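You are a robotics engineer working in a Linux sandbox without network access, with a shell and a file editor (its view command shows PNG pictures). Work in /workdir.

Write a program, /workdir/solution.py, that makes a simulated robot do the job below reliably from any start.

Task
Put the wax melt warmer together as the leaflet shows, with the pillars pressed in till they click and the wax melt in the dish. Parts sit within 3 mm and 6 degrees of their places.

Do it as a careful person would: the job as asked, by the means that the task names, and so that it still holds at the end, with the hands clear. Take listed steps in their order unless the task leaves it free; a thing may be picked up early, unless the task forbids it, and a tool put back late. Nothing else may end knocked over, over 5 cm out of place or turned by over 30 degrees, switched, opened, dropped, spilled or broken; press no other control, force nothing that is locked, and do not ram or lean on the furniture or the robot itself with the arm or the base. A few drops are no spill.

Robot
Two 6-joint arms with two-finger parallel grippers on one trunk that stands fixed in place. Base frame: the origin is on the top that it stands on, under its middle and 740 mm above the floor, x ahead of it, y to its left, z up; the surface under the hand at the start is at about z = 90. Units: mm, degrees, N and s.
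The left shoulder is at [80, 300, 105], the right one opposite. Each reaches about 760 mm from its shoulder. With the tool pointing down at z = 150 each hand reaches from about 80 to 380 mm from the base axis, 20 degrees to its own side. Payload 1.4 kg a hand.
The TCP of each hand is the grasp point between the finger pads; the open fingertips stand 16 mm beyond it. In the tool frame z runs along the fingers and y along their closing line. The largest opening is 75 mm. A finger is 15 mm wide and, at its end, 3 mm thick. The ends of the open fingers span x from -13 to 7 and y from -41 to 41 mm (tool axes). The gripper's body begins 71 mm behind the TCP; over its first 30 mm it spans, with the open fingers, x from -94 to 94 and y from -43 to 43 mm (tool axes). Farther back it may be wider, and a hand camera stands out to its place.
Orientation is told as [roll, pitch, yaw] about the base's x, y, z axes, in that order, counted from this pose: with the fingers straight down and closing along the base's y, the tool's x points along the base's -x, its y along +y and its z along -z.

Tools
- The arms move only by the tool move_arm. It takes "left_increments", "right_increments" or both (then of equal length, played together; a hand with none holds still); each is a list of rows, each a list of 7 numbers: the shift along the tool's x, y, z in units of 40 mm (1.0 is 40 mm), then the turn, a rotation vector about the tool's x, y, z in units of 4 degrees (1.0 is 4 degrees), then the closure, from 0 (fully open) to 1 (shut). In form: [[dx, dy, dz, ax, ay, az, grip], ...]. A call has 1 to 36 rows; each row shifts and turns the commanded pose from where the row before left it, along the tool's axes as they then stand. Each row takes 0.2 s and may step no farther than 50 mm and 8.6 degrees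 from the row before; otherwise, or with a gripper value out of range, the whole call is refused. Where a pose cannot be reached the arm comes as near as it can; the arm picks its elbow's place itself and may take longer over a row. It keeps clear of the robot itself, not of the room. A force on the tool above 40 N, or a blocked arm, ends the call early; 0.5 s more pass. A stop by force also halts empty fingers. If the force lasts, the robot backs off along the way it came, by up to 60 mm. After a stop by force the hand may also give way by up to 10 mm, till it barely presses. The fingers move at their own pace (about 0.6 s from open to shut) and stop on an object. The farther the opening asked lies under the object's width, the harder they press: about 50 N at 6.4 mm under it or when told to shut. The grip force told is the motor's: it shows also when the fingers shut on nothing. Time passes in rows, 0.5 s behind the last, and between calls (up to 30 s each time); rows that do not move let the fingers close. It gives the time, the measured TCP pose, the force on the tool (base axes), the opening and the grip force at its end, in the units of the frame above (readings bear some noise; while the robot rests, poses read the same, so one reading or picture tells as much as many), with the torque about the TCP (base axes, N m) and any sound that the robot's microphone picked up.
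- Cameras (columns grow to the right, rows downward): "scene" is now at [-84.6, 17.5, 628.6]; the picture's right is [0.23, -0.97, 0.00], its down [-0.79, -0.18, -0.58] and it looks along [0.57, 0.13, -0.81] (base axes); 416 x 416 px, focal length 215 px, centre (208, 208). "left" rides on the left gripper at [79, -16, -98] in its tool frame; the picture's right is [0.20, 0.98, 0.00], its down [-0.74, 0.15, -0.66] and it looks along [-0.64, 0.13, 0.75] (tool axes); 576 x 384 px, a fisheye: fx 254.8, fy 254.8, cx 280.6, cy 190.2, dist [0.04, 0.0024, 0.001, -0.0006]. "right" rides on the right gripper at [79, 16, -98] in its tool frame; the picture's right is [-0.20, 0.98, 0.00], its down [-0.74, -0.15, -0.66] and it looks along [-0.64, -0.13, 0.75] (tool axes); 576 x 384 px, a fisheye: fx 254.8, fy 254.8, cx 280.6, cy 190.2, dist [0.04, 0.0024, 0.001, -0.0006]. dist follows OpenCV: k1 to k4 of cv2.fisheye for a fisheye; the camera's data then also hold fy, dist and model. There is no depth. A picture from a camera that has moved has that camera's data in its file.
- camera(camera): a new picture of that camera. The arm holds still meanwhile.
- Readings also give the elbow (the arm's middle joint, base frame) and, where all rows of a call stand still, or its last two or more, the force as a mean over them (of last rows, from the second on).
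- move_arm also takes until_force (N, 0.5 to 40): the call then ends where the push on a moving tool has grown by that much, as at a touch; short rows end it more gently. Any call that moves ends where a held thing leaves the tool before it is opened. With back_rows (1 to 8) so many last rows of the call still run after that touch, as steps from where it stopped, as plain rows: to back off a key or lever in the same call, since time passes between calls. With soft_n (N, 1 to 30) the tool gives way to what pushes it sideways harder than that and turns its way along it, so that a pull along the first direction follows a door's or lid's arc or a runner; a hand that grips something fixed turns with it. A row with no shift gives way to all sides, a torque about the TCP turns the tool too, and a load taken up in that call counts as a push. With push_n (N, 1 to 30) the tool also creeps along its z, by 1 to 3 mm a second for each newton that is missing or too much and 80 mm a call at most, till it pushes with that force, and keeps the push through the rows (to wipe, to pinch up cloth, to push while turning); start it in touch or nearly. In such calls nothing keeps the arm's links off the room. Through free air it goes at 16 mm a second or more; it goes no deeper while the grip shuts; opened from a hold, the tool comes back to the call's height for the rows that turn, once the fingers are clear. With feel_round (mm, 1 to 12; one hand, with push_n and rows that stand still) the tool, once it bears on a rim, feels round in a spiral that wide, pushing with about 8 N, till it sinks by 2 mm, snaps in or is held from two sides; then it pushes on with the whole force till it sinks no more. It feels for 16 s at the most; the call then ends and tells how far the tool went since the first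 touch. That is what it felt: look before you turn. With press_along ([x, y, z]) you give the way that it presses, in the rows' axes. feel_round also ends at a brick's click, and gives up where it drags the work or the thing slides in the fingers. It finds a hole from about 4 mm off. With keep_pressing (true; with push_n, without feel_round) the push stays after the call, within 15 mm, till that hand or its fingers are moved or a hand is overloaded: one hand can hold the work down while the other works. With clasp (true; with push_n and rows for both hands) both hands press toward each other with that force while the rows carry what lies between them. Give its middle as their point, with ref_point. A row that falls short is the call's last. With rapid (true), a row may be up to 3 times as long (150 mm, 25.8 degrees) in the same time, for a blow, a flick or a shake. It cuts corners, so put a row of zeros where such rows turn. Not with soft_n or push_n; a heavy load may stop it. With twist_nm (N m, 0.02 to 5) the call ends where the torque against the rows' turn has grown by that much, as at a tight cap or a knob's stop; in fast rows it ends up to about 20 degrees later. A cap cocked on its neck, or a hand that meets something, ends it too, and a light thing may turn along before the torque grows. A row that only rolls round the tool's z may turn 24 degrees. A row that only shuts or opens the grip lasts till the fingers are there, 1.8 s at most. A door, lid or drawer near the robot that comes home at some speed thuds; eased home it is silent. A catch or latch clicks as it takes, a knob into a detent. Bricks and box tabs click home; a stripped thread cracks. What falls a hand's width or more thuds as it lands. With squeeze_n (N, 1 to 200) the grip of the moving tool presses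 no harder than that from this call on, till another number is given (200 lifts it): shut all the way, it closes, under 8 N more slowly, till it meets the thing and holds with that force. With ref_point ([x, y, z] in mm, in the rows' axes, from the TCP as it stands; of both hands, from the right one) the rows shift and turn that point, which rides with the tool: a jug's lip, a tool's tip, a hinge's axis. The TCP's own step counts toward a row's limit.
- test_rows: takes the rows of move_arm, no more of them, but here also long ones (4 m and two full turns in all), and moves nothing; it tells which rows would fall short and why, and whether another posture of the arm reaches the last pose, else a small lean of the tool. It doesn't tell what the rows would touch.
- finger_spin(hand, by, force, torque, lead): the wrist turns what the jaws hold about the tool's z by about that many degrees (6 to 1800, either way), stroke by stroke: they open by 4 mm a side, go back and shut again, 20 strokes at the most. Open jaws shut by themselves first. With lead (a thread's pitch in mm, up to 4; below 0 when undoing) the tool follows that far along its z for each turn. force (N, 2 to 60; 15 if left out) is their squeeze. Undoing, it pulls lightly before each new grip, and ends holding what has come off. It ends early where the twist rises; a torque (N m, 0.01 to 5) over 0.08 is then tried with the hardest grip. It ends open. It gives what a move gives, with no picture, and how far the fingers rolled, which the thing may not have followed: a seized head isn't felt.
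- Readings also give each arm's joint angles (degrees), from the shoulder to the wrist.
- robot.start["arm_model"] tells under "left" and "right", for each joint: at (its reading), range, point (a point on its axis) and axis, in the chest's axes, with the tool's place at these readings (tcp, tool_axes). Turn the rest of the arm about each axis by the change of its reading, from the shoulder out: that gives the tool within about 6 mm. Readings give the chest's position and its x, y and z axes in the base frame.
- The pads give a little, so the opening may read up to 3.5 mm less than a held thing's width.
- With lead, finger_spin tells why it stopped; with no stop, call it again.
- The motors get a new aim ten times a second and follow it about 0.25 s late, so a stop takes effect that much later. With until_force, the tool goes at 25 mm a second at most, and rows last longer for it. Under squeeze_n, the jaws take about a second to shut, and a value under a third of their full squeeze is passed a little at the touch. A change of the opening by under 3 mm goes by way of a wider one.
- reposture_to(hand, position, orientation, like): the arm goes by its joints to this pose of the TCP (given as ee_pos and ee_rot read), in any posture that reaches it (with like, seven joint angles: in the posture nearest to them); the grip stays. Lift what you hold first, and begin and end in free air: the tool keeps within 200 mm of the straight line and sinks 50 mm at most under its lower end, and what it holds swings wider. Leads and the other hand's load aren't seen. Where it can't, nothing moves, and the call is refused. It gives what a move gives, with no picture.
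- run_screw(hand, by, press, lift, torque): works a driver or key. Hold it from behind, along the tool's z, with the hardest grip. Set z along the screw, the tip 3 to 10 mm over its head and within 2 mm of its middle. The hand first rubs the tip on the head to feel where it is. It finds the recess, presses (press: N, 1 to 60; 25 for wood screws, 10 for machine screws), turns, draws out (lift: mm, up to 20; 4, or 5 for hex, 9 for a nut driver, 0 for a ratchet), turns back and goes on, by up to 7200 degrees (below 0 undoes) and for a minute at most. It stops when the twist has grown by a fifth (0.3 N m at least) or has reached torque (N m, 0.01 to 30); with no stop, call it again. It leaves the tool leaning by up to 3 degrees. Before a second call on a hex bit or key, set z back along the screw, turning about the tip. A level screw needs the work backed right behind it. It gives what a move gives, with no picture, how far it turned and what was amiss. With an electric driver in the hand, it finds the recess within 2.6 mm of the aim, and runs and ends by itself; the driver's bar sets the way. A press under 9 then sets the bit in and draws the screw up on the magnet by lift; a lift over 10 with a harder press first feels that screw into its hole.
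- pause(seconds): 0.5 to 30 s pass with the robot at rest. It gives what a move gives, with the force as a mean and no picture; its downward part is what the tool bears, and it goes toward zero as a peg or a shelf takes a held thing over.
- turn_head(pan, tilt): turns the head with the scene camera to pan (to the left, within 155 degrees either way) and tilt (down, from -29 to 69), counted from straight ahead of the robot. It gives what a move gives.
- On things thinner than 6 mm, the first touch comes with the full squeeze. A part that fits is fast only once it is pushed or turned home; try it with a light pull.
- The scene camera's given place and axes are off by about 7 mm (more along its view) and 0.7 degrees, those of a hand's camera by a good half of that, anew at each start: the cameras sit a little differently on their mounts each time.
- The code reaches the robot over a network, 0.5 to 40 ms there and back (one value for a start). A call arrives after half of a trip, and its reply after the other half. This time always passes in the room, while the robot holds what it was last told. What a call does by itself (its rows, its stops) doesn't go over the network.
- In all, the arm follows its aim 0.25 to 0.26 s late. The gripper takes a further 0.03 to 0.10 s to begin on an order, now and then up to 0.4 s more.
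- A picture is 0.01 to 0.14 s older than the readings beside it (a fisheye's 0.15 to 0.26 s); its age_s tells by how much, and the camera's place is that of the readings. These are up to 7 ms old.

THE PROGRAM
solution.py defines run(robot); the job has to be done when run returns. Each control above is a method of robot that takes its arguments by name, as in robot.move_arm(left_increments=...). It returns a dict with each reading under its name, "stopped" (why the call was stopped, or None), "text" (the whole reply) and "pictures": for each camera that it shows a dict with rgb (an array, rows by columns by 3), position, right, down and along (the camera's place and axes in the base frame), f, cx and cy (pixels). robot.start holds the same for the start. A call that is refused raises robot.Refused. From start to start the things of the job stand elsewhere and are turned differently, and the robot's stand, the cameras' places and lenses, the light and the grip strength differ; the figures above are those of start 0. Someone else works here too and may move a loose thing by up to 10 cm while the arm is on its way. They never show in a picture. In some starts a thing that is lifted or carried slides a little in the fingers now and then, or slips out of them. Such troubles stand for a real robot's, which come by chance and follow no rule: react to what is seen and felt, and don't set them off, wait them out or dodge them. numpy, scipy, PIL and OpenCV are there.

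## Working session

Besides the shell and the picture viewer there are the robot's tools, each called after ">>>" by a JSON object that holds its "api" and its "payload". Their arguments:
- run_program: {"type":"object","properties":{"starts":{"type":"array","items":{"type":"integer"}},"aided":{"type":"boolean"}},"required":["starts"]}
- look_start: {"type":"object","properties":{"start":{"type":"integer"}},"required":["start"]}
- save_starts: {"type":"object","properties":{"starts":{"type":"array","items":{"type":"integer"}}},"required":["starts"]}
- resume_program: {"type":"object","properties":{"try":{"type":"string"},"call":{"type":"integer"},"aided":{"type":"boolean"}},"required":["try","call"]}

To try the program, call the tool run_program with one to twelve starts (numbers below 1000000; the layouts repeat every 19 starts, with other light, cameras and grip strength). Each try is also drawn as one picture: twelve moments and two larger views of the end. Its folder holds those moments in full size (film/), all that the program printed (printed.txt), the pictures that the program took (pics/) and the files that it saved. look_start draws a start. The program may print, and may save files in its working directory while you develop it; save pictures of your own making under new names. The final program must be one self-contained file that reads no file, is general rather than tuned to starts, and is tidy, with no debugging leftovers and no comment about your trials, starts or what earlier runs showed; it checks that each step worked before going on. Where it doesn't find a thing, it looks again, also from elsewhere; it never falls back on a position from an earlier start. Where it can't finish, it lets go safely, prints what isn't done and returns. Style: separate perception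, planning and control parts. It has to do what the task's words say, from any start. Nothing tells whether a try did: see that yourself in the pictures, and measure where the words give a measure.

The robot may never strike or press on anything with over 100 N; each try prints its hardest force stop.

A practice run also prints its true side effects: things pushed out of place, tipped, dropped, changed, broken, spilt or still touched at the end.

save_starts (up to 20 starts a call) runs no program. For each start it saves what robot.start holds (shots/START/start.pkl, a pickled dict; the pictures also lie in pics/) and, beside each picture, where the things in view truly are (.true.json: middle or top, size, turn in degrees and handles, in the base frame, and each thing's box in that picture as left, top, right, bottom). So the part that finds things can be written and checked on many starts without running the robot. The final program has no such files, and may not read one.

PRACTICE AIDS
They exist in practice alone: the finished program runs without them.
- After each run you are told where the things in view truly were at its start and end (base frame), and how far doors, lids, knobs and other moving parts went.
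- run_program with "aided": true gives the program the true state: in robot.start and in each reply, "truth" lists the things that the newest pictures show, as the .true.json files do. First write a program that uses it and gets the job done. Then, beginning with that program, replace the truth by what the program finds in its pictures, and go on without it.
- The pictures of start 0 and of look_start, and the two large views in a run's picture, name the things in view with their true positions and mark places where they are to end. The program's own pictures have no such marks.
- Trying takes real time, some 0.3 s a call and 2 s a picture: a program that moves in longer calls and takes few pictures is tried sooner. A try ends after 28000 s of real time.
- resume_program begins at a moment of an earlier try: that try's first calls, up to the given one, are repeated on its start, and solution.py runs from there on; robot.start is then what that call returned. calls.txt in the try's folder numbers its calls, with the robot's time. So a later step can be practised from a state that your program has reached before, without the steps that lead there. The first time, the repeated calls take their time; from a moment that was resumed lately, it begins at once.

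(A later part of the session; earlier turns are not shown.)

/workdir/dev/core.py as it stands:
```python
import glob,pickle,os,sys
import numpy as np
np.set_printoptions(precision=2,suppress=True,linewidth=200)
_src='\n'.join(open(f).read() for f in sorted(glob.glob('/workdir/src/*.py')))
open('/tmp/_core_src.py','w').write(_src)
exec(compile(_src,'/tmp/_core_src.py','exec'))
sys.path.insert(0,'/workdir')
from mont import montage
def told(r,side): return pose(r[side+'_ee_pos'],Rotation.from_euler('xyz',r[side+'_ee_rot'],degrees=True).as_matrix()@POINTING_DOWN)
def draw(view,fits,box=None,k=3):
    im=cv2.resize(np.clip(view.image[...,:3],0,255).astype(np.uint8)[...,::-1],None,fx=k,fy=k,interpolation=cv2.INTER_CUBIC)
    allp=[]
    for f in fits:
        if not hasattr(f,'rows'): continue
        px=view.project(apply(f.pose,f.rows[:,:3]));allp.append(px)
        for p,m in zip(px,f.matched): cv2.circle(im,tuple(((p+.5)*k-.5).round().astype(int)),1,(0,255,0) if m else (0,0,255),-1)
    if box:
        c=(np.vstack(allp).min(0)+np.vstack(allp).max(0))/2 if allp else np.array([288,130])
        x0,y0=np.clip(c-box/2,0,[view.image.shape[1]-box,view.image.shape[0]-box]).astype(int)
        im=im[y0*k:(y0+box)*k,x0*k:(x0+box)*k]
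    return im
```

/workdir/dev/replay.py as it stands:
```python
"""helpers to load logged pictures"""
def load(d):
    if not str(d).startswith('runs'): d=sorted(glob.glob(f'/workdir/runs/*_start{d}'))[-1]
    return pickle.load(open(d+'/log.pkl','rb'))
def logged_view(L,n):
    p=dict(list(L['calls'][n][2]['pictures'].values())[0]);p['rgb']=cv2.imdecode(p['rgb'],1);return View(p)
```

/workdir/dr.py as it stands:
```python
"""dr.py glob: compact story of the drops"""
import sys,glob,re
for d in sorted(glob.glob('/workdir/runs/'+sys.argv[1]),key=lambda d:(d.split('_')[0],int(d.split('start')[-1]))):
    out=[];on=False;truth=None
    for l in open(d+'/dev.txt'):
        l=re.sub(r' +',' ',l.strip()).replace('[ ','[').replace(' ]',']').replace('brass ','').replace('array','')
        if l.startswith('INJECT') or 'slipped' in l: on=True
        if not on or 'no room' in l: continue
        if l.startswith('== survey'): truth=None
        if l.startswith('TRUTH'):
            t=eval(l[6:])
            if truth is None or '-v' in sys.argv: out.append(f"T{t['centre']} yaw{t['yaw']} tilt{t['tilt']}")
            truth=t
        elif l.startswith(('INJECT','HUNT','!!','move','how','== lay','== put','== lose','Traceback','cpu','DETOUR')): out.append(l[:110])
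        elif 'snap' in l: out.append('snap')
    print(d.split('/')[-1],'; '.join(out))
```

```bash
cd /workdir; cat src/a_geometry.py src/g_control.py
```

```text
"""Assembles the wax melt warmer: tealight, three pillars, ring, dish, wax melt.

Lengths are in mm and angles in degrees; poses are 4x4 matrices. The table top is z = 0.
The file runs from geometry over perception and planning to control and the job itself.
"""
import copy
import itertools
from contextlib import suppress
from dataclasses import dataclass
from types import SimpleNamespace
from typing import NamedTuple

import cv2
import numpy as np
from scipy.linalg import block_diag
from scipy.spatial.transform import Rotation


# ======================================================================================
# Geometry
# ======================================================================================

def pose(position=(0.0, 0.0, 0.0), rotation=None):
    matrix = np.eye(4)
    matrix[:3, 3] = position
    if rotation is not None:
        matrix[:3, :3] = rotation
    return matrix


def turn(axis, angle):
    """Rotation matrix about the x (0), y (1) or z (2) axis."""
    c, s = np.cos(np.radians(angle)), np.sin(np.radians(angle))
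    i, j = (axis + 1) % 3, (axis + 2) % 3
    matrix = np.eye(3)
    matrix[i, i], matrix[i, j], matrix[j, i], matrix[j, j] = c, -s, s, c
    return matrix


def upright(x, y, z=0.0, yaw=0.0):
    return pose((x, y, z), turn(2, yaw))


def inverse(matrix):
    return pose(-matrix[:3, :3].T @ matrix[:3, 3], matrix[:3, :3].T)


def apply(matrix, points):
    return np.asarray(points, float) @ matrix[:3, :3].T + matrix[:3, 3]


def step_pose(step):
    """Pose of a step given as a shift and a rotation vector."""
    return pose(step[:3], cv2.Rodrigues(np.radians(np.asarray(step[3:], float)))[0])


def step_between(start, end):
    """The shift and rotation vector, in the axes of start, that lead to end."""
    change = inverse(start) @ end
    return np.r_[change[:3, 3], Rotation.from_matrix(change[:3, :3]).as_rotvec(degrees=True)]


def adjoint(matrix):
    """Carries small steps from a pose's own axes into the frame that the pose is given in."""
    carry = np.zeros((6, 6))
    carry[:3, :3] = carry[3:, 3:] = matrix[:3, :3]
    carry[:3, 3:] = np.radians(np.cross(matrix[:3, 3], matrix[:3, :3].T).T)
    return carry


def shifted(matrix, shift):
    return pose(matrix[:3, 3] + shift, matrix[:3, :3])


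def raised(matrix, height):
    return shifted(matrix, (0.0, 0.0, height))


def backed(tool, distance):
    return shifted(tool, -distance * tool[:3, 2])


def unit(vectors):
    vectors = np.asarray(vectors, float)
    return vectors / (np.linalg.norm(vectors, axis=-1, keepdims=True) + 1e-12)


def bearing(vector):
    return float(np.degrees(np.arctan2(vector[1], vector[0])))


def direction(angle):
    angle = np.radians(angle)
    return np.stack([np.cos(angle), np.sin(angle), np.zeros_like(angle)], -1)


def wrap(angle, period=360.0):
    return (angle + period / 2) % period - period / 2


def square_grid(reach, spacing):
    line = np.arange(-int(reach / spacing), int(reach / spacing) + 1) * spacing
    return np.stack(np.meshgrid(line, line, 0.0), -1).reshape(-1, 3)


def tilt_of(matrix):
    return float(np.degrees(np.arccos(np.clip(matrix[2, 2], -1, 1))))


def is_lying(matrix):
    return 45.0 < tilt_of(matrix) < 135.0


def spun_like(matrix, other):
    """A pose turned about its own z axis to lie as near as it can to another one."""
    change = matrix[:3, :3].T @ other[:3, :3]
    return matrix @ upright(0, 0, 0, bearing((change[0, 0] + change[1, 1], change[1, 0] - change[0, 1])))


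def squaring(line, normal):
    """The least rotation that makes a line square to a normal."""
    return step_pose(np.r_[0, 0, 0, unit(np.cross(normal, line)) * np.degrees(np.arcsin(np.clip(line @ normal, -1, 1)))])[:3, :3]


class Solid:
    """A convex body, bounded by planes: a point is inside where normal . point <= offset."""

    def __init__(self, normals, offsets):
        length = np.linalg.norm(np.asarray(normals, float), axis=1)
        self.normals = np.asarray(normals, float) / length[:, None]
        self.offsets = np.asarray(offsets, float) / length

    @classmethod
    def box(cls, low, high):
        return cls(np.r_[np.eye(3), -np.eye(3)], np.r_[high, np.negative(low)])

    @classmethod
    def cylinder(cls, radius, bottom, top):
        sides = 20 if radius > 20 else 10
        normals = np.r_[direction(np.arange(sides) * 360.0 / sides), [[0, 0, 1], [0, 0, -1]]]
        return cls(normals, np.r_[np.full(sides, radius), top, -bottom])

    def placed(self, where):
        normals = self.normals @ where[:3, :3].T
        return Solid(normals, self.offsets + normals @ where[:3, 3])

    def distance(self, points):
        """A lower bound of the points' distance from the body, negative inside it."""
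        return (points @ self.normals.T - self.offsets).max(-1)

    def hides(self, eye, points, margin):
        """Tells for each point whether its line of sight passes through the grown body."""
        room = self.offsets + margin - self.normals @ eye
        rate = (points - eye) @ self.normals.T
        crossing = room / np.where(np.abs(rate) < 1e-9, 1e-9, rate)
        enters = np.where(rate <= -1e-9, crossing, 0.0).max(-1)
        leaves = np.where(rate > -1e-9, crossing, 1.0).min(-1)
        return np.maximum(enters, 0.0) < np.minimum(leaves, 1.0)


class Cup(Solid):
    """A body with a round hollow of some depth, whose mouth lies in the xy plane of a pose."""

    def __init__(self, body, mouth, radius, depth):
        super().__init__(body.normals, body.offsets)
        self.mouth, self.radius, self.depth = mouth, radius, depth

    def placed(self, where):
        return Cup(super().placed(where), where @ self.mouth, self.radius, self.depth)

    def distance(self, points):
        local = apply(inverse(self.mouth), points)
        hollow = np.minimum(self.radius - np.hypot(local[..., 0], local[..., 1]), local[..., 2] + self.depth)
        return np.maximum(super().distance(points), hollow)

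    def hides(self, eye, points, margin):
        near, far = apply(inverse(self.mouth), eye), apply(inverse(self.mouth), points)
        crossing = near + (far - near) * (near[2] / (near[2] - far[:, 2:] + 1e-9))
        through = np.maximum(np.hypot(crossing[:, 0], crossing[:, 1]), np.hypot(far[:, 0], far[:, 1])) < self.radius - margin
        return super().hides(eye, points, margin) & ~(through & (far[:, 2] > -self.depth - 2.0))


def hidden(eye, points, solids, margin):
    result = np.zeros(len(points), bool)
    for solid in solids:
        result |= solid.hides(eye, points, margin)
    return result


# ======================================================================================
# The arms: kinematics and the shape of a hand
# ======================================================================================

SIDES = {"left": 1.0, "right": -1.0}
POINTING_DOWN = np.diag([-1.0, 1.0, -1.0])
UPPER_ARM, FOREARM, WRIST_LINK = 264.0, (245.0, 60.0), 74.0
WRIST_TO_TCP = np.array([44.0, 0.0, 166.3])
JOINT_LOW = np.array([-140.0, -82.0, 26.0, -84.0, 10.0, -112.0])
JOINT_HIGH = np.array([165.0, 112.0, 170.0, 85.0, 170.0, 112.0])
FULL_OPENING = 75.0


def shoulder(side):
    """Where the arm's first, upright axis passes the height of its second one."""
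    return np.array([60.0, 300.0 * SIDES[side], 105.0])


def arm_chain(side, joints):
    """The tool's pose, and a point and the direction of each joint's axis."""
    sign = SIDES[side]
    links = ((2, -sign, 0, (20, 0, 0)), (1, 1, 0, (0, 0, UPPER_ARM)),
             (1, 1, 90, (FOREARM[0], 0, FOREARM[1])), (1, 1, 90, (0, 0, -WRIST_LINK)),
             (0, sign, 90, (0, 0, 0)), (2, sign, 0, (0, 0, 0)))
    point, rotation, points, axes = shoulder(side), np.eye(3), [], []
    for angle, (axis, sense, zero, link) in zip(joints, links):
        points.append(point)
        axes.append(sense * rotation[:, axis])
        rotation = rotation @ turn(axis, sense * (angle - zero))
        point = point + rotation @ link
    rotation = rotation @ POINTING_DOWN
    return pose(point + rotation @ WRIST_TO_TCP, rotation), np.array(points), np.array(axes)


def forward(side, joints):
    return arm_chain(side, joints)[0]


def joints_for(side, tool):
    """The elbow-up joint angles for a tool pose; a pose too far away gives a straight elbow."""
    sign = SIDES[side]
    wrist = tool[:3, 3] - tool[:3, :3] @ WRIST_TO_TCP - shoulder(side)
    azimuth = bearing(wrist)
    local = turn(2, -azimuth) @ tool[:3, :3] @ POINTING_DOWN
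    lean = np.arctan2(local[0, 2], local[2, 2])
    swing = np.degrees(np.arcsin(np.clip(-local[1, 2], -1, 1)))
    roll = np.degrees(np.arctan2(local[1, 0], local[1, 1]))
    out = np.hypot(wrist[0], wrist[1]) - 20.0 + WRIST_LINK * np.sin(lean)
    up = wrist[2] + WRIST_LINK * np.cos(lean)
    fore = np.hypot(*FOREARM)
    bend = np.arccos(np.clip((out ** 2 + up ** 2 - UPPER_ARM ** 2 - fore ** 2)
                             / (2 * UPPER_ARM * fore), -1, 1))
    rise = np.arctan2(up, out) + np.arctan2(fore * np.sin(bend), UPPER_ARM + fore * np.cos(bend))
    second = 90.0 - np.degrees(rise)
    third = np.degrees(bend + np.arctan2(FOREARM[1], FOREARM[0]))
    fourth = np.degrees(lean) + 180.0 - second - third
    return np.array([-sign * azimuth, second, third, fourth, 90.0 + sign * swing, sign * roll])


def hand_rotation(heading, pitch):
    """Fingers down, closing on a level line, and tipped by pitch toward heading."""
    return turn(2, heading) @ turn(1, -pitch) @ POINTING_DOWN


def hand_solids(opening):
    """The two fingers and the gripper's body, in the tool frame."""
    solids = [Solid.box((-94, -66, -260), (14, 66, -60))]
    for sign in (-1, 1):
        finger = Solid([(0, -sign, 0), (1, 0, 0.04), (0, 0, 1), (0, 0, -1), (-1, 0, 0.81), (0, sign, 0.3)],
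                       [0.0, 8.0, 16.5, 70.0, 17.5, 7.2])
        solids.append(finger.placed(pose((0, sign * opening / 2, 0))))
    return solids


def link_solids(side, joints):
    """The upper arm, the forearm and the wrist, in the base frame."""
    points = arm_chain(side, joints)[1]
    across = direction(90.0 - SIDES[side] * joints[0])
    solids = []
    for start, end, half in ((points[1], points[2], 42.0), (points[2], points[3], 55.0), (points[3], points[4], 40.0)):
        along = unit(end - start)
        link = Solid.box((-20.0, -half, -half), (np.linalg.norm(end - start) + half, half, half))
        solids.append(link.placed(pose(start, np.c_[along, across, np.cross(along, across)])))
    return solids


FIXED_SOLIDS = [Solid.cylinder(55.0, 0.0, 60.0), Solid.cylinder(30.0, 0.0, 250.0)] + [
    solid.placed(upright(*shoulder(side)[:2])) for side in SIDES
    for solid in (Solid.cylinder(55.0, 0.0, 140.0), Solid.box((-43.0, -107.0, 0.0), (43.0, 107.0, 25.0)))]


# ======================================================================================
# Control: one arm, moved in true poses
# ======================================================================================

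class Trouble(Exception):
    """A step did not work out."""


class Link:
    """The line to the robot. It counts the clicks that the microphone picks up."""

    def __init__(self, robot):
        self.robot, self.start, self.clicks = robot, robot.start, 0

    def call(self, name, **arguments):
        try:
            reply = getattr(self.robot, name)(**arguments)
        except self.robot.Refused as refusal:
            raise Trouble(f"the robot refused a call: {refusal}") from refusal
        self.clicks += any(sound in reply.get("heard", "") for sound in ("snap", "click"))
        return reply


class Load:
    """A part in the fingers. Its poses are told in the tool frame: as it was gripped, and as last seen."""

    def __init__(self, shape, gripped, width):
        self.shape, self.gripped, self.pose, self.width = shape, gripped, gripped, width
        self.borne, self.tries = False, 0
        self.spread = (0.8, 1.2, 0.6, 2.0, 1.5, 2.0) if shape is RING else (0.6, 0.25, 0.6, 0.5, 1.0, 0.5)


class Arm:
    MOST_ROWS = 36
    WIND_UP = np.array([0.8, 0.0, 0.0, 0.0, 0.9, 0.9])

    def __init__(self, link, side, losses):
        """In losses it notes, by shape, where a part has slipped out of its fingers."""
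        self.link, self.side, self.losses, self.load = link, side, losses, None
        self._note(link.start)
        self.closure, self.aim = 0.0, self.told
        self.model = ArmModel(side, inverse(self.told) @ View(link.start["pictures"][side]).told_pose)

    def _note(self, reply):
        rotation = Rotation.from_euler("xyz", reply[self.side + "_ee_rot"], degrees=True).as_matrix()
        self.told = pose(reply[self.side + "_ee_pos"], rotation @ POINTING_DOWN)
        self.opening = reply[self.side + "_gripper_width"]
        if self.load and self.opening < self.load.width - 4.0:
            lost, self.load = self.load, None
            self.losses[lost.shape] = apply(self.pose @ lost.pose, lost.shape.middle)
            raise Trouble(f"the {lost.shape.name} slipped out of the fingers")

    @property
    def joints(self):
        return joints_for(self.side, self.told)

    @property
    def pose(self):
        return self.model.tool(self.joints)

    def solids(self):
        return link_solids(self.side, self.joints) + [solid.placed(self.pose) for solid in hand_solids(self.opening)]

    def settle(self):
        self._note(self.link.call("pause", seconds=0.5))

    def _send(self, steps, **options):
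        """Sends steps as rows. Gives the reason if they were not all made."""
        rows = [[*map(float, np.r_[step[:3] / 40.0, step[3:] / 4.0]), float(self.closure)] for step in steps]
        for first in range(0, len(rows), self.MOST_ROWS):
            reply = self.link.call("move_arm", **{self.side + "_increments": rows[first:first + self.MOST_ROWS]}, **options)
            self._note(reply)
            if any("out of reach" in key for key in reply):
                return "out of reach"
            if reply["stopped"]:
                return reply["stopped"]
        return None

    def follow(self, path, pace=30.0, **options):
        """Goes through true poses, at most pace mm a row. Tells whether a force that was asked for stopped it."""
        steps, last = [], self.told
        for goal in path:
            goal = forward(self.side, self.model.joints(goal))
            whole = step_between(last, goal)
            count = int(max(np.linalg.norm(whole[:3]) / pace, np.linalg.norm(whole[3:]) / 7.0)) + 1
            marks = [last @ step_pose(whole * k / count) for k in range(count + 1)]
            steps += [step_between(start, end) for start, end in zip(marks, marks[1:])]
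            last = goal
        reason = self._send(steps, **options)
        self.aim = self.told if reason else last
        if reason == "out of reach":
            if np.linalg.norm(step_between(self.told, last)) > 4.0:
                self.model.refused.append(path[-1])
                raise Trouble(f"the {self.side} arm does not get there")
        elif reason and "until_force" not in options:
            raise Trouble(f"the {self.side} arm was stopped: {reason}")
        return reason not in (None, "out of reach")

    def edge_to(self, goal):
        """Comes down to goal with every joint arriving from the same side, so that its friction repeats."""
        self.follow([self.model.tool(self.model.joints(raised(goal, 6.0)) + self.WIND_UP), goal], pace=6.5)

    def lower(self, goal, force):
        """Takes the load slowly to goal or till it meets that force, and then stops pressing."""
        self.load.borne = True
        self.follow([goal], pace=3.0, until_force=force)
        lead = step_between(self.aim, self.told)
        if np.linalg.norm(lead[:3]) > 1.8:
            self._send([lead])

    def lift(self, height):
        if self.load:
            self.load.borne = False
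        self.follow([raised(self.pose, height)], pace=6.0)

    def open_to(self, opening):
        self.load, self.closure = None, float(np.clip(1.0 - opening / FULL_OPENING, 0.0, 1.0))
        self._send([np.zeros(6)])

    def shut(self, squeeze):
        self.closure = 1.0
        self._send([np.zeros(6)] * 2, squeeze_n=squeeze)
```

```bash
cd /workdir; python3 dr.py '022*' | cut -c1-220 | head -150; cat dev/inject.py; cat dev/state.py dev/snap.py
```

```text
022_start222 INJECT dish ring 14 34 [154.9 162.51 155.79]; !! TROUBLE the dish ring slipped out of the fingers; T[161.0, 161.0, 5.0] yaw-109.0 tilt0; HUNT dish ring reach 200.0 at [156. 161. 0.]: 0.59 mid [157.1 162.5 4.
022_start223 INJECT dish ring 9 39 [239.56 185.5 78.78]; !! TROUBLE the dish ring slipped out of the fingers; T[252.0, 182.0, 5.0] yaw-37.0 tilt0; HUNT dish ring reach 200.0 at [241. 184. 0.]: 0.67 mid [240.8 184.4 4.3] 
022_start224 INJECT dish ring 2 20 [348.02 157.78 75.48]; !! TROUBLE the dish ring slipped out of the fingers; T[355.0, 161.0, 5.0] yaw-24.0 tilt0; HUNT dish ring reach 200.0 at [351. 158. 0.]: 0.67 mid [348.9 158.2 3.9]
022_start225 INJECT dish ring 7 19 [166.91 65.42 165.15]; !! TROUBLE the dish ring slipped out of the fingers; T[171.0, 63.0, 5.0] yaw52.0 tilt0; HUNT dish ring reach 200.0 at [166. 64. 0.]: 0.65 mid [164.2 62.1 3.4] axi
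022_start226 INJECT dish ring 17 21 [195.99 -89.09 155.67]; !! TROUBLE the dish ring slipped out of the fingers; T[149.0, -117.0, 86.0] yaw127.0 tilt109; HUNT dish ring reach 200.0 at [198. -87. 0.]: 0.21 mid [161. -110.
022_start227 INJECT dish ring 6 20 [191.64 163.81 147.2]; !! TROUBLE the dish ring slipped out of the fingers; T[194.0, 167.0, 5.0] yaw-136.0 tilt0; HUNT dish ring reach 200.0 at [192. 166. 0.]: 0.50 mid [190.2 166.6 5.1
022_start228 INJECT dish ring 1 26 [291.44 43.44 33.26]; !! TROUBLE the dish ring slipped out of the fingers; T[299.0, 43.0, 5.0] yaw-88.0 tilt0; HUNT dish ring reach 200.0 at [292. 44. 0.]: 0.52 mid [292.7 45.8 4.4] axi
022_start229 INJECT dish ring 9 32 [229.77 194.58 155.13]; !! TROUBLE the dish ring slipped out of the fingers; T[222.0, 196.0, 5.0] yaw164.0 tilt0; HUNT dish ring reach 200.0 at [232. 193. 0.]: 0.54 mid [232.6 194.1 4.8


# ---------------- development only: practice drops ----------------
import zlib
DROP=DROP_SHAPES;Assembler.MOST_TROUBLES=4+2*len(DROP)
_tv=Assembler.travel
def _drop_travel(s,arm,goal):
    if not hasattr(s,'rng'):
        s.rng=np.random.default_rng(zlib.crc32(np.asarray(s.link.start['pictures']['scene']['rgb']).tobytes())+SALT)
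        s.due={sh:(int(s.rng.integers(3)) if sh is PILLAR else 0) for sh in DROP};say('DUE',{k.name:v for k,v in s.due.items()})
    sh=arm.load and arm.load.shape
    if sh in s.due and arm.load.tries==1 and STEPS.count(sh)-s.steps_left().count(sh)==s.due[sh]:
        del s.due[sh];path=s.planner(arm).route(arm.pose,goal);k=max(int(s.rng.uniform(0.0,0.97)*len(path)),1)
        arm.follow(path[1:k+1])
        if s.rng.random()<0.85:
            a=s.rng.uniform(0,360);tip=s.rng.uniform(8,20)
            for sign in (1,-1):
                g=pose(arm.pose[:3,3]+(0,0,6),step_pose(np.r_[0,0,0,sign*tip*direction(a)])[:3,:3]@arm.pose[:3,:3])
                if s.planner(arm).reaches(g,2.0) and s.planner(arm).room(g,True)>3: arm.follow([g]);break
        load,arm.load=arm.load,None;arm.closure=1-min((arm.opening+(18 if sh is RING else 12))/75,1)
        say('INJECT',sh.name,k,len(path),apply(arm.pose@load.pose,sh.middle))
        arm._send([np.zeros(6)]);arm.settle();arm.lift(15.0);arm.load=load;arm.closure=1.0;arm._send([np.zeros(6)]*2)
        say('INJECT: still held');return _tv(s,arm,goal)
    return _tv(s,arm,goal)
Assembler.travel=_drop_travel
_nm2=Assembler.next_move
class Done(Exception): pass
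def _stop(s):
    if STOP and not s.due and not s.arms[s.working].load and len(s.steps_left())<getattr(s,'left_at',0): raise Done('recovered')
    if s.due: s.left_at=len(s.steps_left())
    return _nm2(s)
Assembler.next_move=_stop
_ch=Assembler.check
_lk=Assembler.look
def _look(s,arm=None):
    v=_lk(s,arm)
    for t in getattr(Trace,'truth',None) or []:
        for sh in s.losses:
            if t['name'].startswith(sh.name) and (sh is not PILLAR or t.get('size',[0,0,0])[2]<90 or abs(t['centre'][2]-60)>3) and str(t['centre'])!=getattr(s,'told',{}).get(t['name']):
                s.told=dict(getattr(s,'told',{}),**{t['name']:str(t['centre'])});say('    TRUTH',{k:v for k,v in t.items() if k not in('box','handles')})
    return v
Assembler.look=_look
from core import *
exec(open('/workdir/dev/replay.py').read())
SH={s.name:s for s in (BASE,RING,TEALIGHT,DISH,MELT,PILLAR,RACK,LEAFLET)}
def restore(snap):
    M={}
    for s,a in snap['arms'].items():
        M[s]=ArmModel(s,a['mount']);M[s].values=a['values'].copy();M[s].refused=list(a['refused'])
    W=World([*M.values()])
    def mk(t,holder=None):
        x=Thing(SH[t[0]],t[1],holder,t[2]);x.seated,x.seen=t[3:5];x.members=[mk(m,x) for m in t[5]];return x
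    for t in snap['things']: W.things[SH[t[0]]]=mk(t)
    for m in M.values():
        c=W.calibration.columns[m];W.calibration.covariance[c,c]*=0.0004
    return W,M
def snap_at(L,call,tag=None): return [s for s in L['snaps'] if s['call']<=call and tag in (None,s['tag'])][-1]
def view_at(L,n,M=None):
    s=[s for s in L['snaps'] if s['call']==n and 'view' in s][0];v=logged_view(L,n)
    v.pose=s['view'][0];v.blockers=[Solid(*x) for x in s['view'][1]];v.joints=s['view'][2];v.number=n
    if M and s['view'][3]: v.camera=M[s['view'][3]];v.pose=v.camera.place(v)[0]
    return v
Trace.snaps=[]
def _snapshot(job,tag):
    th=lambda t:(t.shape.name,t.pose.copy(),t.tumbled,t.seated,t.seen,[th(m) for m in t.members])
    Trace.snaps.append(dict(tag=tag,call=len(Trace.calls)-1,things=[th(t) for t in job.world.things.values()],working=job.working,
        arms={s:dict(mount=a.model.told_mount,values=a.model.values.copy(),refused=list(a.model.refused),told=a.told,opening=a.opening,load=a.load and (a.load.shape.name,a.load.pose)) for s,a in job.arms.items()}))
_nm3=Assembler.next_move
def _snap_next(s): _snapshot(s,'move');return _nm3(s)
Assembler.next_move=_snap_next
_lk3=Assembler.look
def _snap_look(s,arm=None):
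    v=_lk3(s,arm);_snapshot(s,'look');Trace.snaps[-1]['view']=(v.pose,[(x.normals,x.offsets) for x in v.blockers],v.joints,arm and arm.side);return v
Assembler.look=_snap_look
```

```bash
cd /workdir; python3 dr.py '022*' | sed 's/; /\n   /g' | cut -c1-200 | awk '/^022/{c=0} {c++; if (c<=26) print}' | head -220
```

```text
022_start222 INJECT dish ring 14 34 [154.9 162.51 155.79]
   !! TROUBLE the dish ring slipped out of the fingers
   T[161.0, 161.0, 5.0] yaw-109.0 tilt0
   HUNT dish ring reach 200.0 at [156. 161. 0.]: 0.59 mid [157.1 162.5 4.1] axis [0. 0. 1.]
   move ('left', ([157., 162., -0.]), ([267., 324., 100.]))
   how [-85. 5. -1. 0.]
   == put left dish ring
   move ('left', ([335., 8., -0.]), ([266., 324., 98.]))
   how [-47. 15. 0. 0.]
   == put left melt dish
   INJECT melt dish 21 24 [267.63 301.08 154.4]
   !! TROUBLE the melt dish slipped out of the fingers
   T[274.0, 296.0, 125.0] yaw-16.0 tilt0
   HUNT melt dish reach 200.0 at [268. 301. 0.]: 0.51 mid [273.3 298. 129.9] axis [-0.18 0.09 -0.98]
   move ('left', ([276., 297., 146.]), ([233., 79., 29.]))
   !! TROUBLE the melt dish is out of the left hand's reach
   move None
   == lose melt dish
   !! TROUBLE the melt dish or its place is out of reach
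   HUNT melt dish reach 200.0 at [458. 275. 0.]: 0.46 mid [268.6 298. 126.9] axis [0.59 0.64 -0.49]
   move ('left', ([259., 288., 135.]), ([211., 83., 29.]))
   how [47. 10. 0. 0.]
   T[274.0, 296.0, 140.0] yaw-16.0 tilt0
   == lay_down left melt dish
   HUNT melt dish reach 120.0 at [220. 70. 29.]: 0.44 mid [246.7 43.6 17.4] axis [-0. 0. -1.]
   move ('left', ([250., 39., 32.]), ([233., 79., 29.]))
022_start223 INJECT dish ring 9 39 [239.56 185.5 78.78]
   !! TROUBLE the dish ring slipped out of the fingers
   T[252.0, 182.0, 5.0] yaw-37.0 tilt0
   HUNT dish ring reach 200.0 at [241. 184. 0.]: 0.67 mid [240.8 184.4 4.3] axis [0. 0. 1.]
   move ('left', ([241., 184., -0.]), ([493., 481., 100.]))
   how [-33. 15. -1. 0.]
   == put left dish ring
   move ('left', ([410., -12., -0.]), ([493., 479., 97.]))
   how [-42. 20. 0. 0.]
   == put left melt dish
   INJECT melt dish 3 33 [385.22 9.73 85.24]
   !! TROUBLE the melt dish slipped out of the fingers
   T[396.0, 7.0, 16.0] yaw6.0 tilt0
   HUNT melt dish reach 200.0 at [384. 11. 0.]: 0.60 mid [385. 9.5 15.1] axis [-0. 0. -1.]
   move ('left', ([385., 9., 31.]), ([233., 79., 29.]))
   how [-42. 35. 0. 0.]
   == lay_down left melt dish
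   !! TROUBLE the place of the melt dish is out of the left hand's reach
   T[85.0, 483.0, 178.0] yaw137.0 tilt25
   == lay_down left melt dish
   !! TROUBLE the place of the melt dish is out of the left hand's reach
   T[87.0, 481.0, 176.0] yaw136.0 tilt25
   == lay_down left melt dish
   !! TROUBLE the place of the melt dish is out of the left hand's reach
   T[89.0, 483.0, 179.0] yaw136.0 tilt25
   == lay_down left melt dish
022_start224 INJECT dish ring 2 20 [348.02 157.78 75.48]
   !! TROUBLE the dish ring slipped out of the fingers
   T[355.0, 161.0, 5.0] yaw-24.0 tilt0
   HUNT dish ring reach 200.0 at [351. 158. 0.]: 0.67 mid [348.9 158.2 3.9] axis [0. 0. 1.]
   move ('left', ([349., 158., -1.]), ([254., -4., 100.]))
   how [-26. 15. 1. 0.]
   == put left dish ring
   move ('right', ([132., 194., -0.]), ([255., -3., 98.]))
   how [127. 25. 0. 0.]
   !! TROUBLE the right arm does not get there
   move ('right', ([132., 194., -0.]), ([254., -4., 98.]))
   how [157. 40. 0. 0.]
   == put right melt dish
   INJECT melt dish 7 37 [127.97 110.63 168.84]
   !! TROUBLE the melt dish slipped out of the fingers
   T[205.0, 145.0, 16.0] yaw147.0 tilt180
   HUNT melt dish reach 200.0 at [128. 111. 0.]: 0.53 mid [198.7 141.7 14.5] axis [-0. 0. -1.]
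   move ('left', ([199., 142., 31.]), ([328., 261., 29.]))
   how [-94. 35. 0. 0.]
   == lay_down left melt dish
   !! TROUBLE the place of the melt dish is out of the left hand's reach
   T[80.0, 486.0, 179.0] yaw-32.0 tilt156
   == lay_down left melt dish
   !! TROUBLE the place of the melt dish is out of the left hand's reach
   T[81.0, 489.0, 182.0] yaw-33.0 tilt157
   == lay_down left melt dish
022_start225 INJECT dish ring 7 19 [166.91 65.42 165.15]
   !! TROUBLE the dish ring slipped out of the fingers
   T[171.0, 63.0, 5.0] yaw52.0 tilt0
   HUNT dish ring reach 200.0 at [166. 64. 0.]: 0.65 mid [164.2 62.1 3.4] axis [0. 0. 1.]
   move ('left', ([164., 62., -1.]), ([319., 164., 100.]))
   how [-21. 15. -1. 0.]
   == put left dish ring
   move ('left', ([305., -28., 0.]), ([319., 163., 98.]))
   how [-53. 15. 0. 0.]
   == put left melt dish
   INJECT melt dish 11 16 [279.76 111.73 155.41]
   !! TROUBLE the melt dish slipped out of the fingers
   T[274.0, 87.0, 16.0] yaw3.0 tilt180
   HUNT melt dish reach 200.0 at [279. 112. 0.]: 0.47 mid [312. 164.5 99.2] axis [-0.15 0.06 -0.99]
   move None
   == lose melt dish
   !! TROUBLE the melt dish or its place is out of reach
   HUNT melt dish reach 200.0 at [312. 165. 0.]: 0.36 mid [264.5 89.9 14.8] axis [-0. 0. -1.]
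   HUNT melt dish reach 700.0 at [312. 165. 0.]: 0.36 mid [264.5 89.9 14.8] axis [-0. 0. -1.]
   move ('right', ([265., 90., 31.]), ([299., -153., 29.]))
   how [62. 40. 0. 0.]
   T[273.0, 85.0, 28.0] yaw3.0 tilt179
   == lay_down right melt dish
   !! TROUBLE the place of the melt dish is out of the right hand's reach
   T[251.0, -297.0, 180.0] yaw-63.0 tilt151
   == lay_down right melt dish
022_start226 INJECT dish ring 17 21 [195.99 -89.09 155.67]
   !! TROUBLE the dish ring slipped out of the fingers
   T[149.0, -117.0, 86.0] yaw127.0 tilt109
   HUNT dish ring reach 200.0 at [198. -87. 0.]: 0.21 mid [161. -110.1 87.5] axis [0.64 0.41 0.65]
   HUNT dish ring reach 700.0 at [198. -87. 0.]: 0.39 mid [416.2 138.1 35.4] axis [0.62 0.04 0.79]
   move ('left', ([413., 138., 32.]), ([176., -92., 100.]))
   !! TROUBLE the dish ring is out of the left hand's reach
   move ('left', ([441., 131., 14.]), ([220., 70., 0.]))
   HUNT dish ring reach 120.0 at [406. 122. 52.]: 0.28 mid [469.1 13.4 105.3] axis [0.69 -0.08 0.72]
   == lose dish ring
   !! TROUBLE the dish ring is not where it was
   HUNT dish ring reach 200.0 at [406. 122. 0.]: 0.21 mid [476.2 175.9 151.9] axis [-0.42 -0.88 0.23]
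   HUNT dish ring reach 700.0 at [406. 122. 0.]: 0.12 mid [662.9 -112. 3.1] axis [0. 0. 1.]
   !! TROUBLE the dish ring is not to be found
   HUNT dish ring reach 200.0 at [406. 122. 0.]: 0.34 mid [416.6 306.6 40.5] axis [0.71 -0.02 0.7]
   HUNT dish ring reach 700.0 at [406. 122. 0.]: 0.34 mid [416.6 306.6 40.5] axis [0.71 -0.02 0.7]
   move ('left', ([413., 307., 37.]), ([176., -92., 100.]))
   HUNT dish ring reach 120.0 at [417. 307. 41.]: 0.31 mid [429. 328.1 47.3] axis [0.81 -0.03 0.59]
   == lose dish ring
   !! TROUBLE the dish ring is not where it was
   HUNT dish ring reach 200.0 at [417. 307. 0.]: 0.24 mid [428.6 183.9 50.5] axis [0.9 -0.06 0.43]
   HUNT dish ring reach 700.0 at [417. 307. 0.]: 0.26 mid [168.2 -184.2 54.1] axis [0.94 -0.27 0.22]
   move ('left', ([425., 184., 49.]), ([220., 70., 0.]))
   HUNT dish ring reach 120.0 at [429. 184. 50.]: 0.14 mid [442.1 220.7 41.2] axis [0.7 0.21 0.68]
   == lose dish ring
   !! TROUBLE the dish ring is not where it was
022_start227 INJECT dish ring 6 20 [191.64 163.81 147.2]
   !! TROUBLE the dish ring slipped out of the fingers
   T[194.0, 167.0, 5.0] yaw-136.0 tilt0
   HUNT dish ring reach 200.0 at [192. 166. 0.]: 0.50 mid [190.2 166.6 5.1] axis [0. 0. 1.]
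   move ('left', ([190., 167., 1.]), ([377., 175., 100.]))
   how [-31. 15. 1. 0.]
   == put left dish ring
   move ('left', ([228., 12., 0.]), ([377., 176., 98.]))
   how [-60. 15. 0. 0.]
   == put left melt dish
   INJECT melt dish 12 18 [329.66 104.77 155.94]
   !! TROUBLE the melt dish slipped out of the fingers
   T[329.0, 89.0, 16.0] yaw75.0 tilt0
   HUNT melt dish reach 200.0 at [330. 105. 0.]: 0.59 mid [324.2 86.6 15.9] axis [0. 0. -1.]
   move ('right', ([324., 87., 32.]), ([299., -153., 29.]))
   how [56. 40. 0. 0.]
   == lay_down right melt dish
   !! TROUBLE the right arm was stopped: stopped in row 2 (right hand): the force on the tool passed its limit at
   T[231.0, -295.0, 189.0] yaw17.0 tilt23
   == lay_down right melt dish
   !! TROUBLE the right arm was stopped: stopped in row 31 (right hand): the force on the tool passed its limit a
   T[234.0, -296.0, 192.0] yaw16.0 tilt22
   == lay_down right melt dish
   !! TROUBLE the right arm was stopped: stopped in row 33 (right hand): the force on the tool passed its limit a
   T[233.0, -296.0, 189.0] yaw17.0 tilt22
   == lay_down right melt dish
022_start228 INJECT dish ring 1 26 [291.44 43.44 33.26]
   !! TROUBLE the dish ring slipped out of the fingers
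   T[299.0, 43.0, 5.0] yaw-88.0 tilt0
   HUNT dish ring reach 200.0 at [292. 44. 0.]: 0.52 mid [292.7 45.8 4.4] axis [0. 0. 1.]
   move ('left', ([293., 46., -0.]), ([144., 173., 100.]))
   how [-33. 10. -1. 0.]
   == put left dish ring
   move ('right', ([496., -43., 0.]), ([143., 173., 98.]))
   how [46. 30. 0. 0.]
   == put right melt dish
   INJECT melt dish 11 30 [358.1 -47.32 157.41]
   !! TROUBLE the melt dish slipped out of the fingers
   T[299.0, 4.0, 16.0] yaw-13.0 tilt180
   HUNT melt dish reach 200.0 at [358. -46. 0.]: 0.46 mid [293. 5. 13.8] axis [-0. -0. -1.]
   move ('right', ([293., 5., 30.]), ([299., -153., 29.]))
   HUNT melt dish reach 120.0 at [293. 5. 14.]: 0.27 mid [337.3 48.4 16.] axis [-0. -0. -1.]
   == lose melt dish
   !! TROUBLE the melt dish is not where it was
   HUNT melt dish reach 200.0 at [293. 5. 0.]: 0.41 mid [293.1 5.8 14.8] axis [-0. 0. -1.]
   HUNT melt dish reach 700.0 at [293. 5. 0.]: 0.42 mid [293.2 5.8 14.3] axis [-0. 0. -1.]
   move ('right', ([293., 6., 31.]), ([299., -153., 29.]))
   HUNT melt dish reach 120.0 at [293. 6. 15.]: 0.24 mid [342.4 46.4 15.7] axis [-0. -0. -1.]
   == lose melt dish
   !! TROUBLE the melt dish is not where it was
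   HUNT melt dish reach 200.0 at [293. 6. 0.]: 0.43 mid [292.7 5.7 14.4] axis [-0. -0. -1.]
   move ('right', ([293., 6., 30.]), ([299., -153., 29.]))
022_start229 INJECT dish ring 9 32 [229.77 194.58 155.13]
   !! TROUBLE the dish ring slipped out of the fingers
   T[222.0, 196.0, 5.0] yaw164.0 tilt0
   HUNT dish ring reach 200.0 at [232. 193. 0.]: 0.54 mid [232.6 194.1 4.8] axis [0. 0. 1.]
   move ('left', ([233., 194., 0.]), ([219., 449., 100.]))
   how [-32. 10. -1. 0.]
   == put left dish ring
   move ('left', ([167., -32., 0.]), ([220., 449., 98.]))
   how [-72. 15. 0. 0.]
   == put left melt dish
   INJECT melt dish 9 35 [118.25 109.96 149.19]
   !! TROUBLE the melt dish slipped out of the fingers
   T[108.0, 112.0, 16.0] yaw49.0 tilt0
   HUNT melt dish reach 200.0 at [119. 110. 0.]: 0.63 mid [119.3 106.9 15.2] axis [0. 0. -1.]
   move ('left', ([119., 107., 31.]), ([281., 127., 29.]))
   how [-28. 35. 0. 0.]
   == lay_down left melt dish
   !! TROUBLE the place of the melt dish is out of the left hand's reach
   DETOUR 39
   T[64.0, 491.0, 181.0] yaw163.0 tilt24
   == lay_down left melt dish
   !! TROUBLE the place of the melt dish is out of the left hand's reach
   T[64.0, 490.0, 176.0] yaw163.0 tilt25
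   == lay_down left melt dish
   !! TROUBLE the place of the melt dish is out of the left hand's reach
   T[64.0, 488.0, 178.0] yaw163.0 tilt24
```

```bash
cd /workdir; cat src/c_shapes.py; cat sv.py; cat t28.py
```

```text
# ======================================================================================
# Perception: the shapes of the things. Each frame has its origin under the thing's middle.
# ======================================================================================

HOLE_CIRCLE = 43.4
HOLES = direction(np.array([90.0, 210.0, 330.0])) * HOLE_CIRCLE
FAR_SIDE, NEAR_SIDE = (-1.0, -0.02), (0.25, 1.0)
NEAR = 230.0


class Shape:
    """What a kind of thing looks like.

    period is the yaw after which it looks the same, or None if it is round. A search tries places that
    lie spacing apart, at each of turns, and where the top has the tint, if one is given; its views may
    disagree by slack. An edge counts as met within tolerance pixels. A part that can tumble is a stack
    of sections in a colour, is searched for at each of tilts, and may be the same either way up.
    """

    name, radius, height, period = "", 0.0, 0.0, None
    spacing, turns, tint, lever, slack, least_merit, tolerance = 3.0, (0.0,), None, 0.0, 5.0, 0.4, 1.0
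    sections, colour, tilts, reversible = (), EITHER, (), False

    @property
    def middle(self):
        return np.array([0.0, 0.0, self.height / 2])

    @property
    def flip(self):
        return pose(2 * self.middle, turn(1, 180.0))

    def points(self):
        """Points on the surface of a part."""
        count = int(np.clip(self.radius * 0.7, 8, 32))
        around = direction(np.arange(count) * 360.0 / count)
        return np.vstack([around * radius + (0, 0, height) for outer, bottom, top in self.sections
                          for radius in np.arange(outer, outer / 4, -14.0)
                          for height in np.linspace(bottom, top, int((top - bottom) / 14) + 2)])

    def lowest(self, where):
        return float(apply(where, self.points())[:, 2].min())

    def at_rest(self, where):
        """The nearest pose in which it stands or lies on the table."""
        tilt = 90.0 * round(tilt_of(where) / 90.0) if self.sections else 0.0
        if tilt == 90.0:
            rotation = turn(2, bearing(where[:3, 2])) @ turn(1, tilt)
        else:
            rotation = turn(2, bearing(where[:3, 1]) - 90.0) @ turn(1, tilt)
        middle = np.r_[apply(where, self.middle)[:2], self.radius if tilt == 90.0 else self.height / 2]
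        return pose(middle, rotation) @ pose(-self.middle)

    def solid(self):
        return Solid.cylinder(self.radius, 0.0, self.height)

    def cover(self):
        """The solid by which it hides other things."""
        return self.solid()

    def outline(self, eye):
        """The edges by which it is searched for."""
        raise NotImplementedError

    def marks(self, eye):
        """The edges that tell its yaw."""
        return np.zeros((0, 14))

    def close_up(self, eye):
        """The edges that are fitted from near by."""
        return self.outline(eye)

    def edges(self, eye, tumbled=False):
        if self.reversible and eye[2] < self.height / 2:
            return moved_edges(self.flip, self.edges(apply(self.flip, eye)))
        if self.sections and eye[2] < self.height + 0.15 * np.hypot(*eye[:2]):
            return stack_edges(eye, self.sections, self.colour)
        return np.vstack([self.close_up(eye) if np.linalg.norm(eye) < NEAR else self.outline(eye), self.marks(eye)])


class Base(Shape):
    name, radius, height, period = "slate base", 58.0, 22.0, 120.0
    spacing, slack, least_merit = 4.0, 10.0, 0.33

    def outline(self, eye):
        return np.vstack([outline_edges(eye, self.radius, 0.0, self.height, DARK),
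                          rim_edges(eye, self.radius, self.height, -DARK, NEAR_SIDE),
                          rim_edges(eye, 20.7, self.height, DARK, FAR_SIDE)])

    def marks(self, eye):
        return np.vstack([rim_edges(eye, 5.9, self.height, DARK, centre=hole) for hole in HOLES])


class Ring(Shape):
    name, radius, height, period, spacing, slack = "dish ring", 54.0, 9.0, 120.0, 4.0, 20.0
    sections, colour, tilts, reversible = ((54.0, 0.0, 9.0),), DARK, (0, 14, 28, 45, 62, 80), True
    bore = 25.0

    def outline(self, eye):
        return np.vstack([outline_edges(eye, self.radius, 0.0, self.height, DARK),
                          rim_edges(eye, self.bore, 0.0, -DARK, FAR_SIDE),
                          rim_edges(eye, self.bore, self.height, -DARK, NEAR_SIDE)])

    def close_up(self, eye):
        return np.vstack([outline_edges(eye, self.radius, 0.0, self.height, EITHER),
                          rim_edges(eye, self.bore, self.height, DARK, FAR_SIDE),
                          rim_edges(eye, self.bore, self.height, EITHER, NEAR_SIDE)])

    def marks(self, eye):
        return np.vstack([rim_edges(eye, 5.3, self.height, DARK, centre=hole, count=18) for hole in HOLES])


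class Tealight(Shape):
    name, radius, height, least_merit = "tealight", 19.0, 16.0, 0.52
    sections, tilts = ((19.0, 0.0, 16.0),), (0, 25, 55, 90, 125, 155, 180)

    def outline(self, eye):
        return rim_edges(eye, 18.7, self.height, CREAM)

    def close_up(self, eye):
        return np.vstack([rim_edges(eye, 18.4, self.height, 2.0 * WARM),
                          outline_edges(eye, self.radius, 0.4, self.height, EITHER)])


class Dish(Shape):
    name, radius, height, spacing, least_merit, tolerance = "melt dish", 29.0, 32.0, 2.5, 0.27, 1.25
    sections, tilts = ((24.0, 0.0, 10.6), (29.2, 10.6, 31.8)), (0, 20, 40, 65, 90, 120, 155, 180)
    bore, floor = 26.1, 15.5

    def solid(self):
        return Cup(super().solid(), pose((0.0, 0.0, self.height)), self.bore, self.height - self.floor)

    def outline(self, eye):
        blur = max(np.linalg.norm(eye) / 170.0 - 2.0, 0.0)
        return np.vstack([rim_edges(eye, 25.0 - blur, self.height, DARK, (-1.0, 0.15)),
                          rim_edges(eye, self.radius + blur, self.height, -DARK)])

    def close_up(self, eye):
        near = (0.1, 1.0)
        return np.vstack([rim_edges(eye, 26.3, 31.1, DARK, (-1.0, 0.0), count=40),
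                          rim_edges(eye, 29.3, 31.5, EITHER, FAR_SIDE, count=26),
                          rim_edges(eye, 26.0, 31.5, DARK, near, count=26),
                          rim_edges(eye, 29.2, 31.8, -DARK, near),
                          rim_edges(eye, 29.35, 10.55, EITHER, (0.02, 1.0)),
                          wall_edges(eye, 29.2, 13.0, 27.0, EITHER)])


class Melt(Shape):
    name, radius, height, tint, tolerance = "wax melt", 14.5, 19.0, PURPLE, 1.4
    sections, colour, tilts, reversible = ((14.4, 0.6, 18.4),), PURPLE, (0, 30, 60, 90), True

    def outline(self, eye):
        return np.vstack([rim_edges(eye, 13.8, self.height, PURPLE, FAR_SIDE, count=40),
                          rim_edges(eye, 13.4, 0.0, PURPLE, (0.02, 1.0), count=40),
                          wall_edges(eye, 14.0, 3.0, 18.0, PURPLE)])

    def close_up(self, eye):
        return np.vstack([rim_edges(eye, 14.3, 17.8, PURPLE, FAR_SIDE, count=40),
                          rim_edges(eye, 14.3, 1.2, PURPLE, (0.02, 1.0), count=40),
                          wall_edges(eye, 14.7, 2.0, 17.0, PURPLE)])


class Pillar(Shape):
    name, radius, height = "brass pillar", 7.5, 98.0
    spigot, shoulder = 11.0, 89.0
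    sections = ((4.8, 0.0, spigot), (7.5, spigot, shoulder), (3.5, shoulder, 95.5), (2.2, 95.5, 98.0))
    colour, tint, tilts = BRASS, BRASS, (0, 20, 45, 70, 90, 110, 135, 160)

    def edges(self, eye, tumbled=False):
        return stack_edges(eye, self.sections, self.colour) if tumbled else super().edges(eye)

    def cover(self):
        return Solid.cylinder(self.radius, 0.0, self.shoulder)

    def outline(self, eye):
        return np.vstack([wall_edges(eye, self.radius, self.spigot + 2, self.shoulder - 1, BRASS),
                          rim_edges(eye, self.radius, self.shoulder, BRASS, FAR_SIDE)])

    def close_up(self, eye):
        slant = np.hypot(*eye[:2]) / np.linalg.norm(eye)
        return np.vstack([wall_edges(eye, self.radius, self.spigot + 2, self.shoulder - 1, BRASS),
                          rim_edges(eye, self.radius, self.shoulder, WARM, (-0.7 * slant, 0.0), count=36),
                          rim_edges(eye, self.radius, self.spigot - 0.3, WARM, (0.0, 0.6 * slant), count=36),
                          rim_edges(eye, 4.8, 0.0, WARM, (0.3 * slant, 1.0), count=30),
                          rim_edges(eye, self.radius, 88.3, EITHER, (0.35 * slant, 1.0), count=26),
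                          rim_edges(eye, 1.9, self.height, EITHER, (-1.0, -0.3 * slant), count=14),
                          rim_edges(eye, 1.9, self.height, WARM, (-1.0, -0.3 * slant), count=12)])


class Rack(Shape):
    name, radius, height, period = "pillar rack", 74.0, 22.0, 180.0
    spacing, turns, tint, slack = 6.0, np.arange(0.0, 180.0, 7.5), WOOD, 10.0
    corners = ((-70.0, -25.0, 0.0), (70.0, 25.0, 22.0))
    slots = [pose((along, 0.0, 11.0)) for along in (-45.0, 0.0, 45.0)]

    def solid(self):
        return Solid.box(*self.corners)

    def outline(self, eye):
        return box_edges(eye, *self.corners, WOOD)


class Leaflet(Shape):
    """A sheet that leans back toward +y. The origin lies under the middle of its last picture."""

    name, radius, height, period = "leaflet", 60.0, 60.0, 360.0
    spacing, turns, tint, lever = 4.0, np.arange(10.0, 171.0, 2.0), PURPLE, 200.0
    sheet = pose((-150.0, -30.4, 0.0), turn(0, 63.0))
    # The dark ovals of its print: across and up the sheet, and the two half widths.
    ovals = ((-151, 190, 46, 31), (-51, 182, 46, 31), (151, 221, 28, 18), (49, 100, 40, 23),
             (48, 42, 44, 28), (150, 67, 45, 45))

    def solid(self):
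        behind = -self.sheet[:3, 2]
        box = Solid.box((-360.0, -31.0, 0.0), (60.0, 165.0, 266.0))
        return Solid(np.vstack([box.normals, -behind]), np.r_[box.offsets, -behind @ self.sheet[:3, 3]])

    def outline(self, eye):
        around = direction(np.arange(0.0, 360.0, 20.0))
        rows = [edge_rows(around * (wide, tall, 0) + (across, up, 0), np.cross((0, 0, 1), around / (wide, tall, 1)) * wide,
                          around, DARK) for across, up, wide, tall in self.ovals]
        return moved_edges(self.sheet, np.vstack(rows))


BASE, RING, TEALIGHT, DISH, MELT = Base(), Ring(), Tealight(), Dish(), Melt()
PILLAR, RACK, LEAFLET = Pillar(), Rack(), Leaflet()
"""usage: sv.py run_dir n1,n2,.. [cx cy w h k] [plain]  -> v/sv.png"""
import sys,pickle,cv2,numpy as np,glob
d=sys.argv[1]
if not d.startswith('runs'): d=sorted(glob.glob(f'runs/*_start{d}'))[-1]
L=pickle.load(open(d+'/log.pkl','rb'))
ns=[int(x) for x in sys.argv[2].split(',')]
plain='plain' in sys.argv
a=[x for x in sys.argv[3:] if x!='plain']
cx,cy,w,h,k=(map(float,a[:5]) if len(a)>=5 else (288,192,576,384,1))
ims=[]
for n in ns:
    pics=L['calls'][n][2]['pictures'];p=list(pics.values())[0]
    im=cv2.imdecode(p['rgb'],1)[...,::-1].copy()
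    x0,y0=int(max(cx-w/2,0)),int(max(cy-h/2,0))
    im=cv2.resize(im[y0:y0+int(h),x0:x0+int(w)],None,fx=k,fy=k,interpolation=cv2.INTER_CUBIC)
    if not plain:
        last={}
        for f in L['fits']:
            if f[0]==n: last[f[1]]=f
        for _,name,ok,px,m in last.values():
            for q,mm in zip(px,m):
                c=tuple((((q-(x0,y0))+.5)*k-.5).round().astype(int))
                cv2.circle(im,c,1 if k>=2 else 0,((0,255,0) if ok else (255,255,0)) if mm else (0,0,255),-1)
    cv2.putText(im,str(n),(3,14),0,.5,(0,0,255),1);ims.append(im)
H=max(i.shape[0] for i in ims);W=max(i.shape[1] for i in ims)
cols=max(1,min(len(ims),1400//W));rows=-(-len(ims)//cols)
out=np.zeros((rows*H,cols*W,3),np.uint8)
for i,im in enumerate(ims): out[i//cols*H:i//cols*H+im.shape[0],i%cols*W:i%cols*W+im.shape[1]]=im
cv2.imwrite('v/sv.png',out);print(out.shape)
import sys,time;sys.path.insert(0,'dev')
from state import *
L=load('212');sn=L['snaps'][-1];W,M=restore(sn);D=Dispatcher(W,M);part=W.things[PILLAR];grip=GRIPS[PILLAR]
print(part.middle,part.pose[:3,2],W.things[BASE].pose[:3,3],[m.place[:3,3] for m in W.things[BASE].members])
import time;t=time.time();mv=D.next_move(PILLAR,"left");print(mv[0],mv[2].middle,mv[2].pose[:3,2],D.transfer(M[mv[0]],mv[1],mv[2]),time.time()-t);raise SystemExit
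model=M['left'];P=Planner(model,D.obstacles(part,part),grip.opening_for(part),give=2.5);az=P.azimuth(part.middle)
for tw in wrap(bearing(part.pose[:3,2])-az+np.array([0,180.])):
  for pitch in sorted(P.PITCHES):
    o=''
    for side in (-1,0,1):
        t=grip.tool(part.place,az+tw,pitch,side);T=[t,backed(t,45),raised(t,22)]
        o+=f" | {''.join('y' if P.reaches(x,1) else 'n' for x in T)} {min(P.room(x) for x in T):.0f}"
    print(round(tw),pitch,o,model.joints(t).round())
print(D.transfer(model,part,None))
for st in D.stops(PILLAR,('left','left'),4,True,part): print(st.middle,st.pose[:3,2],D.transfer(model,part,st),D.onward(model,st,part))
```

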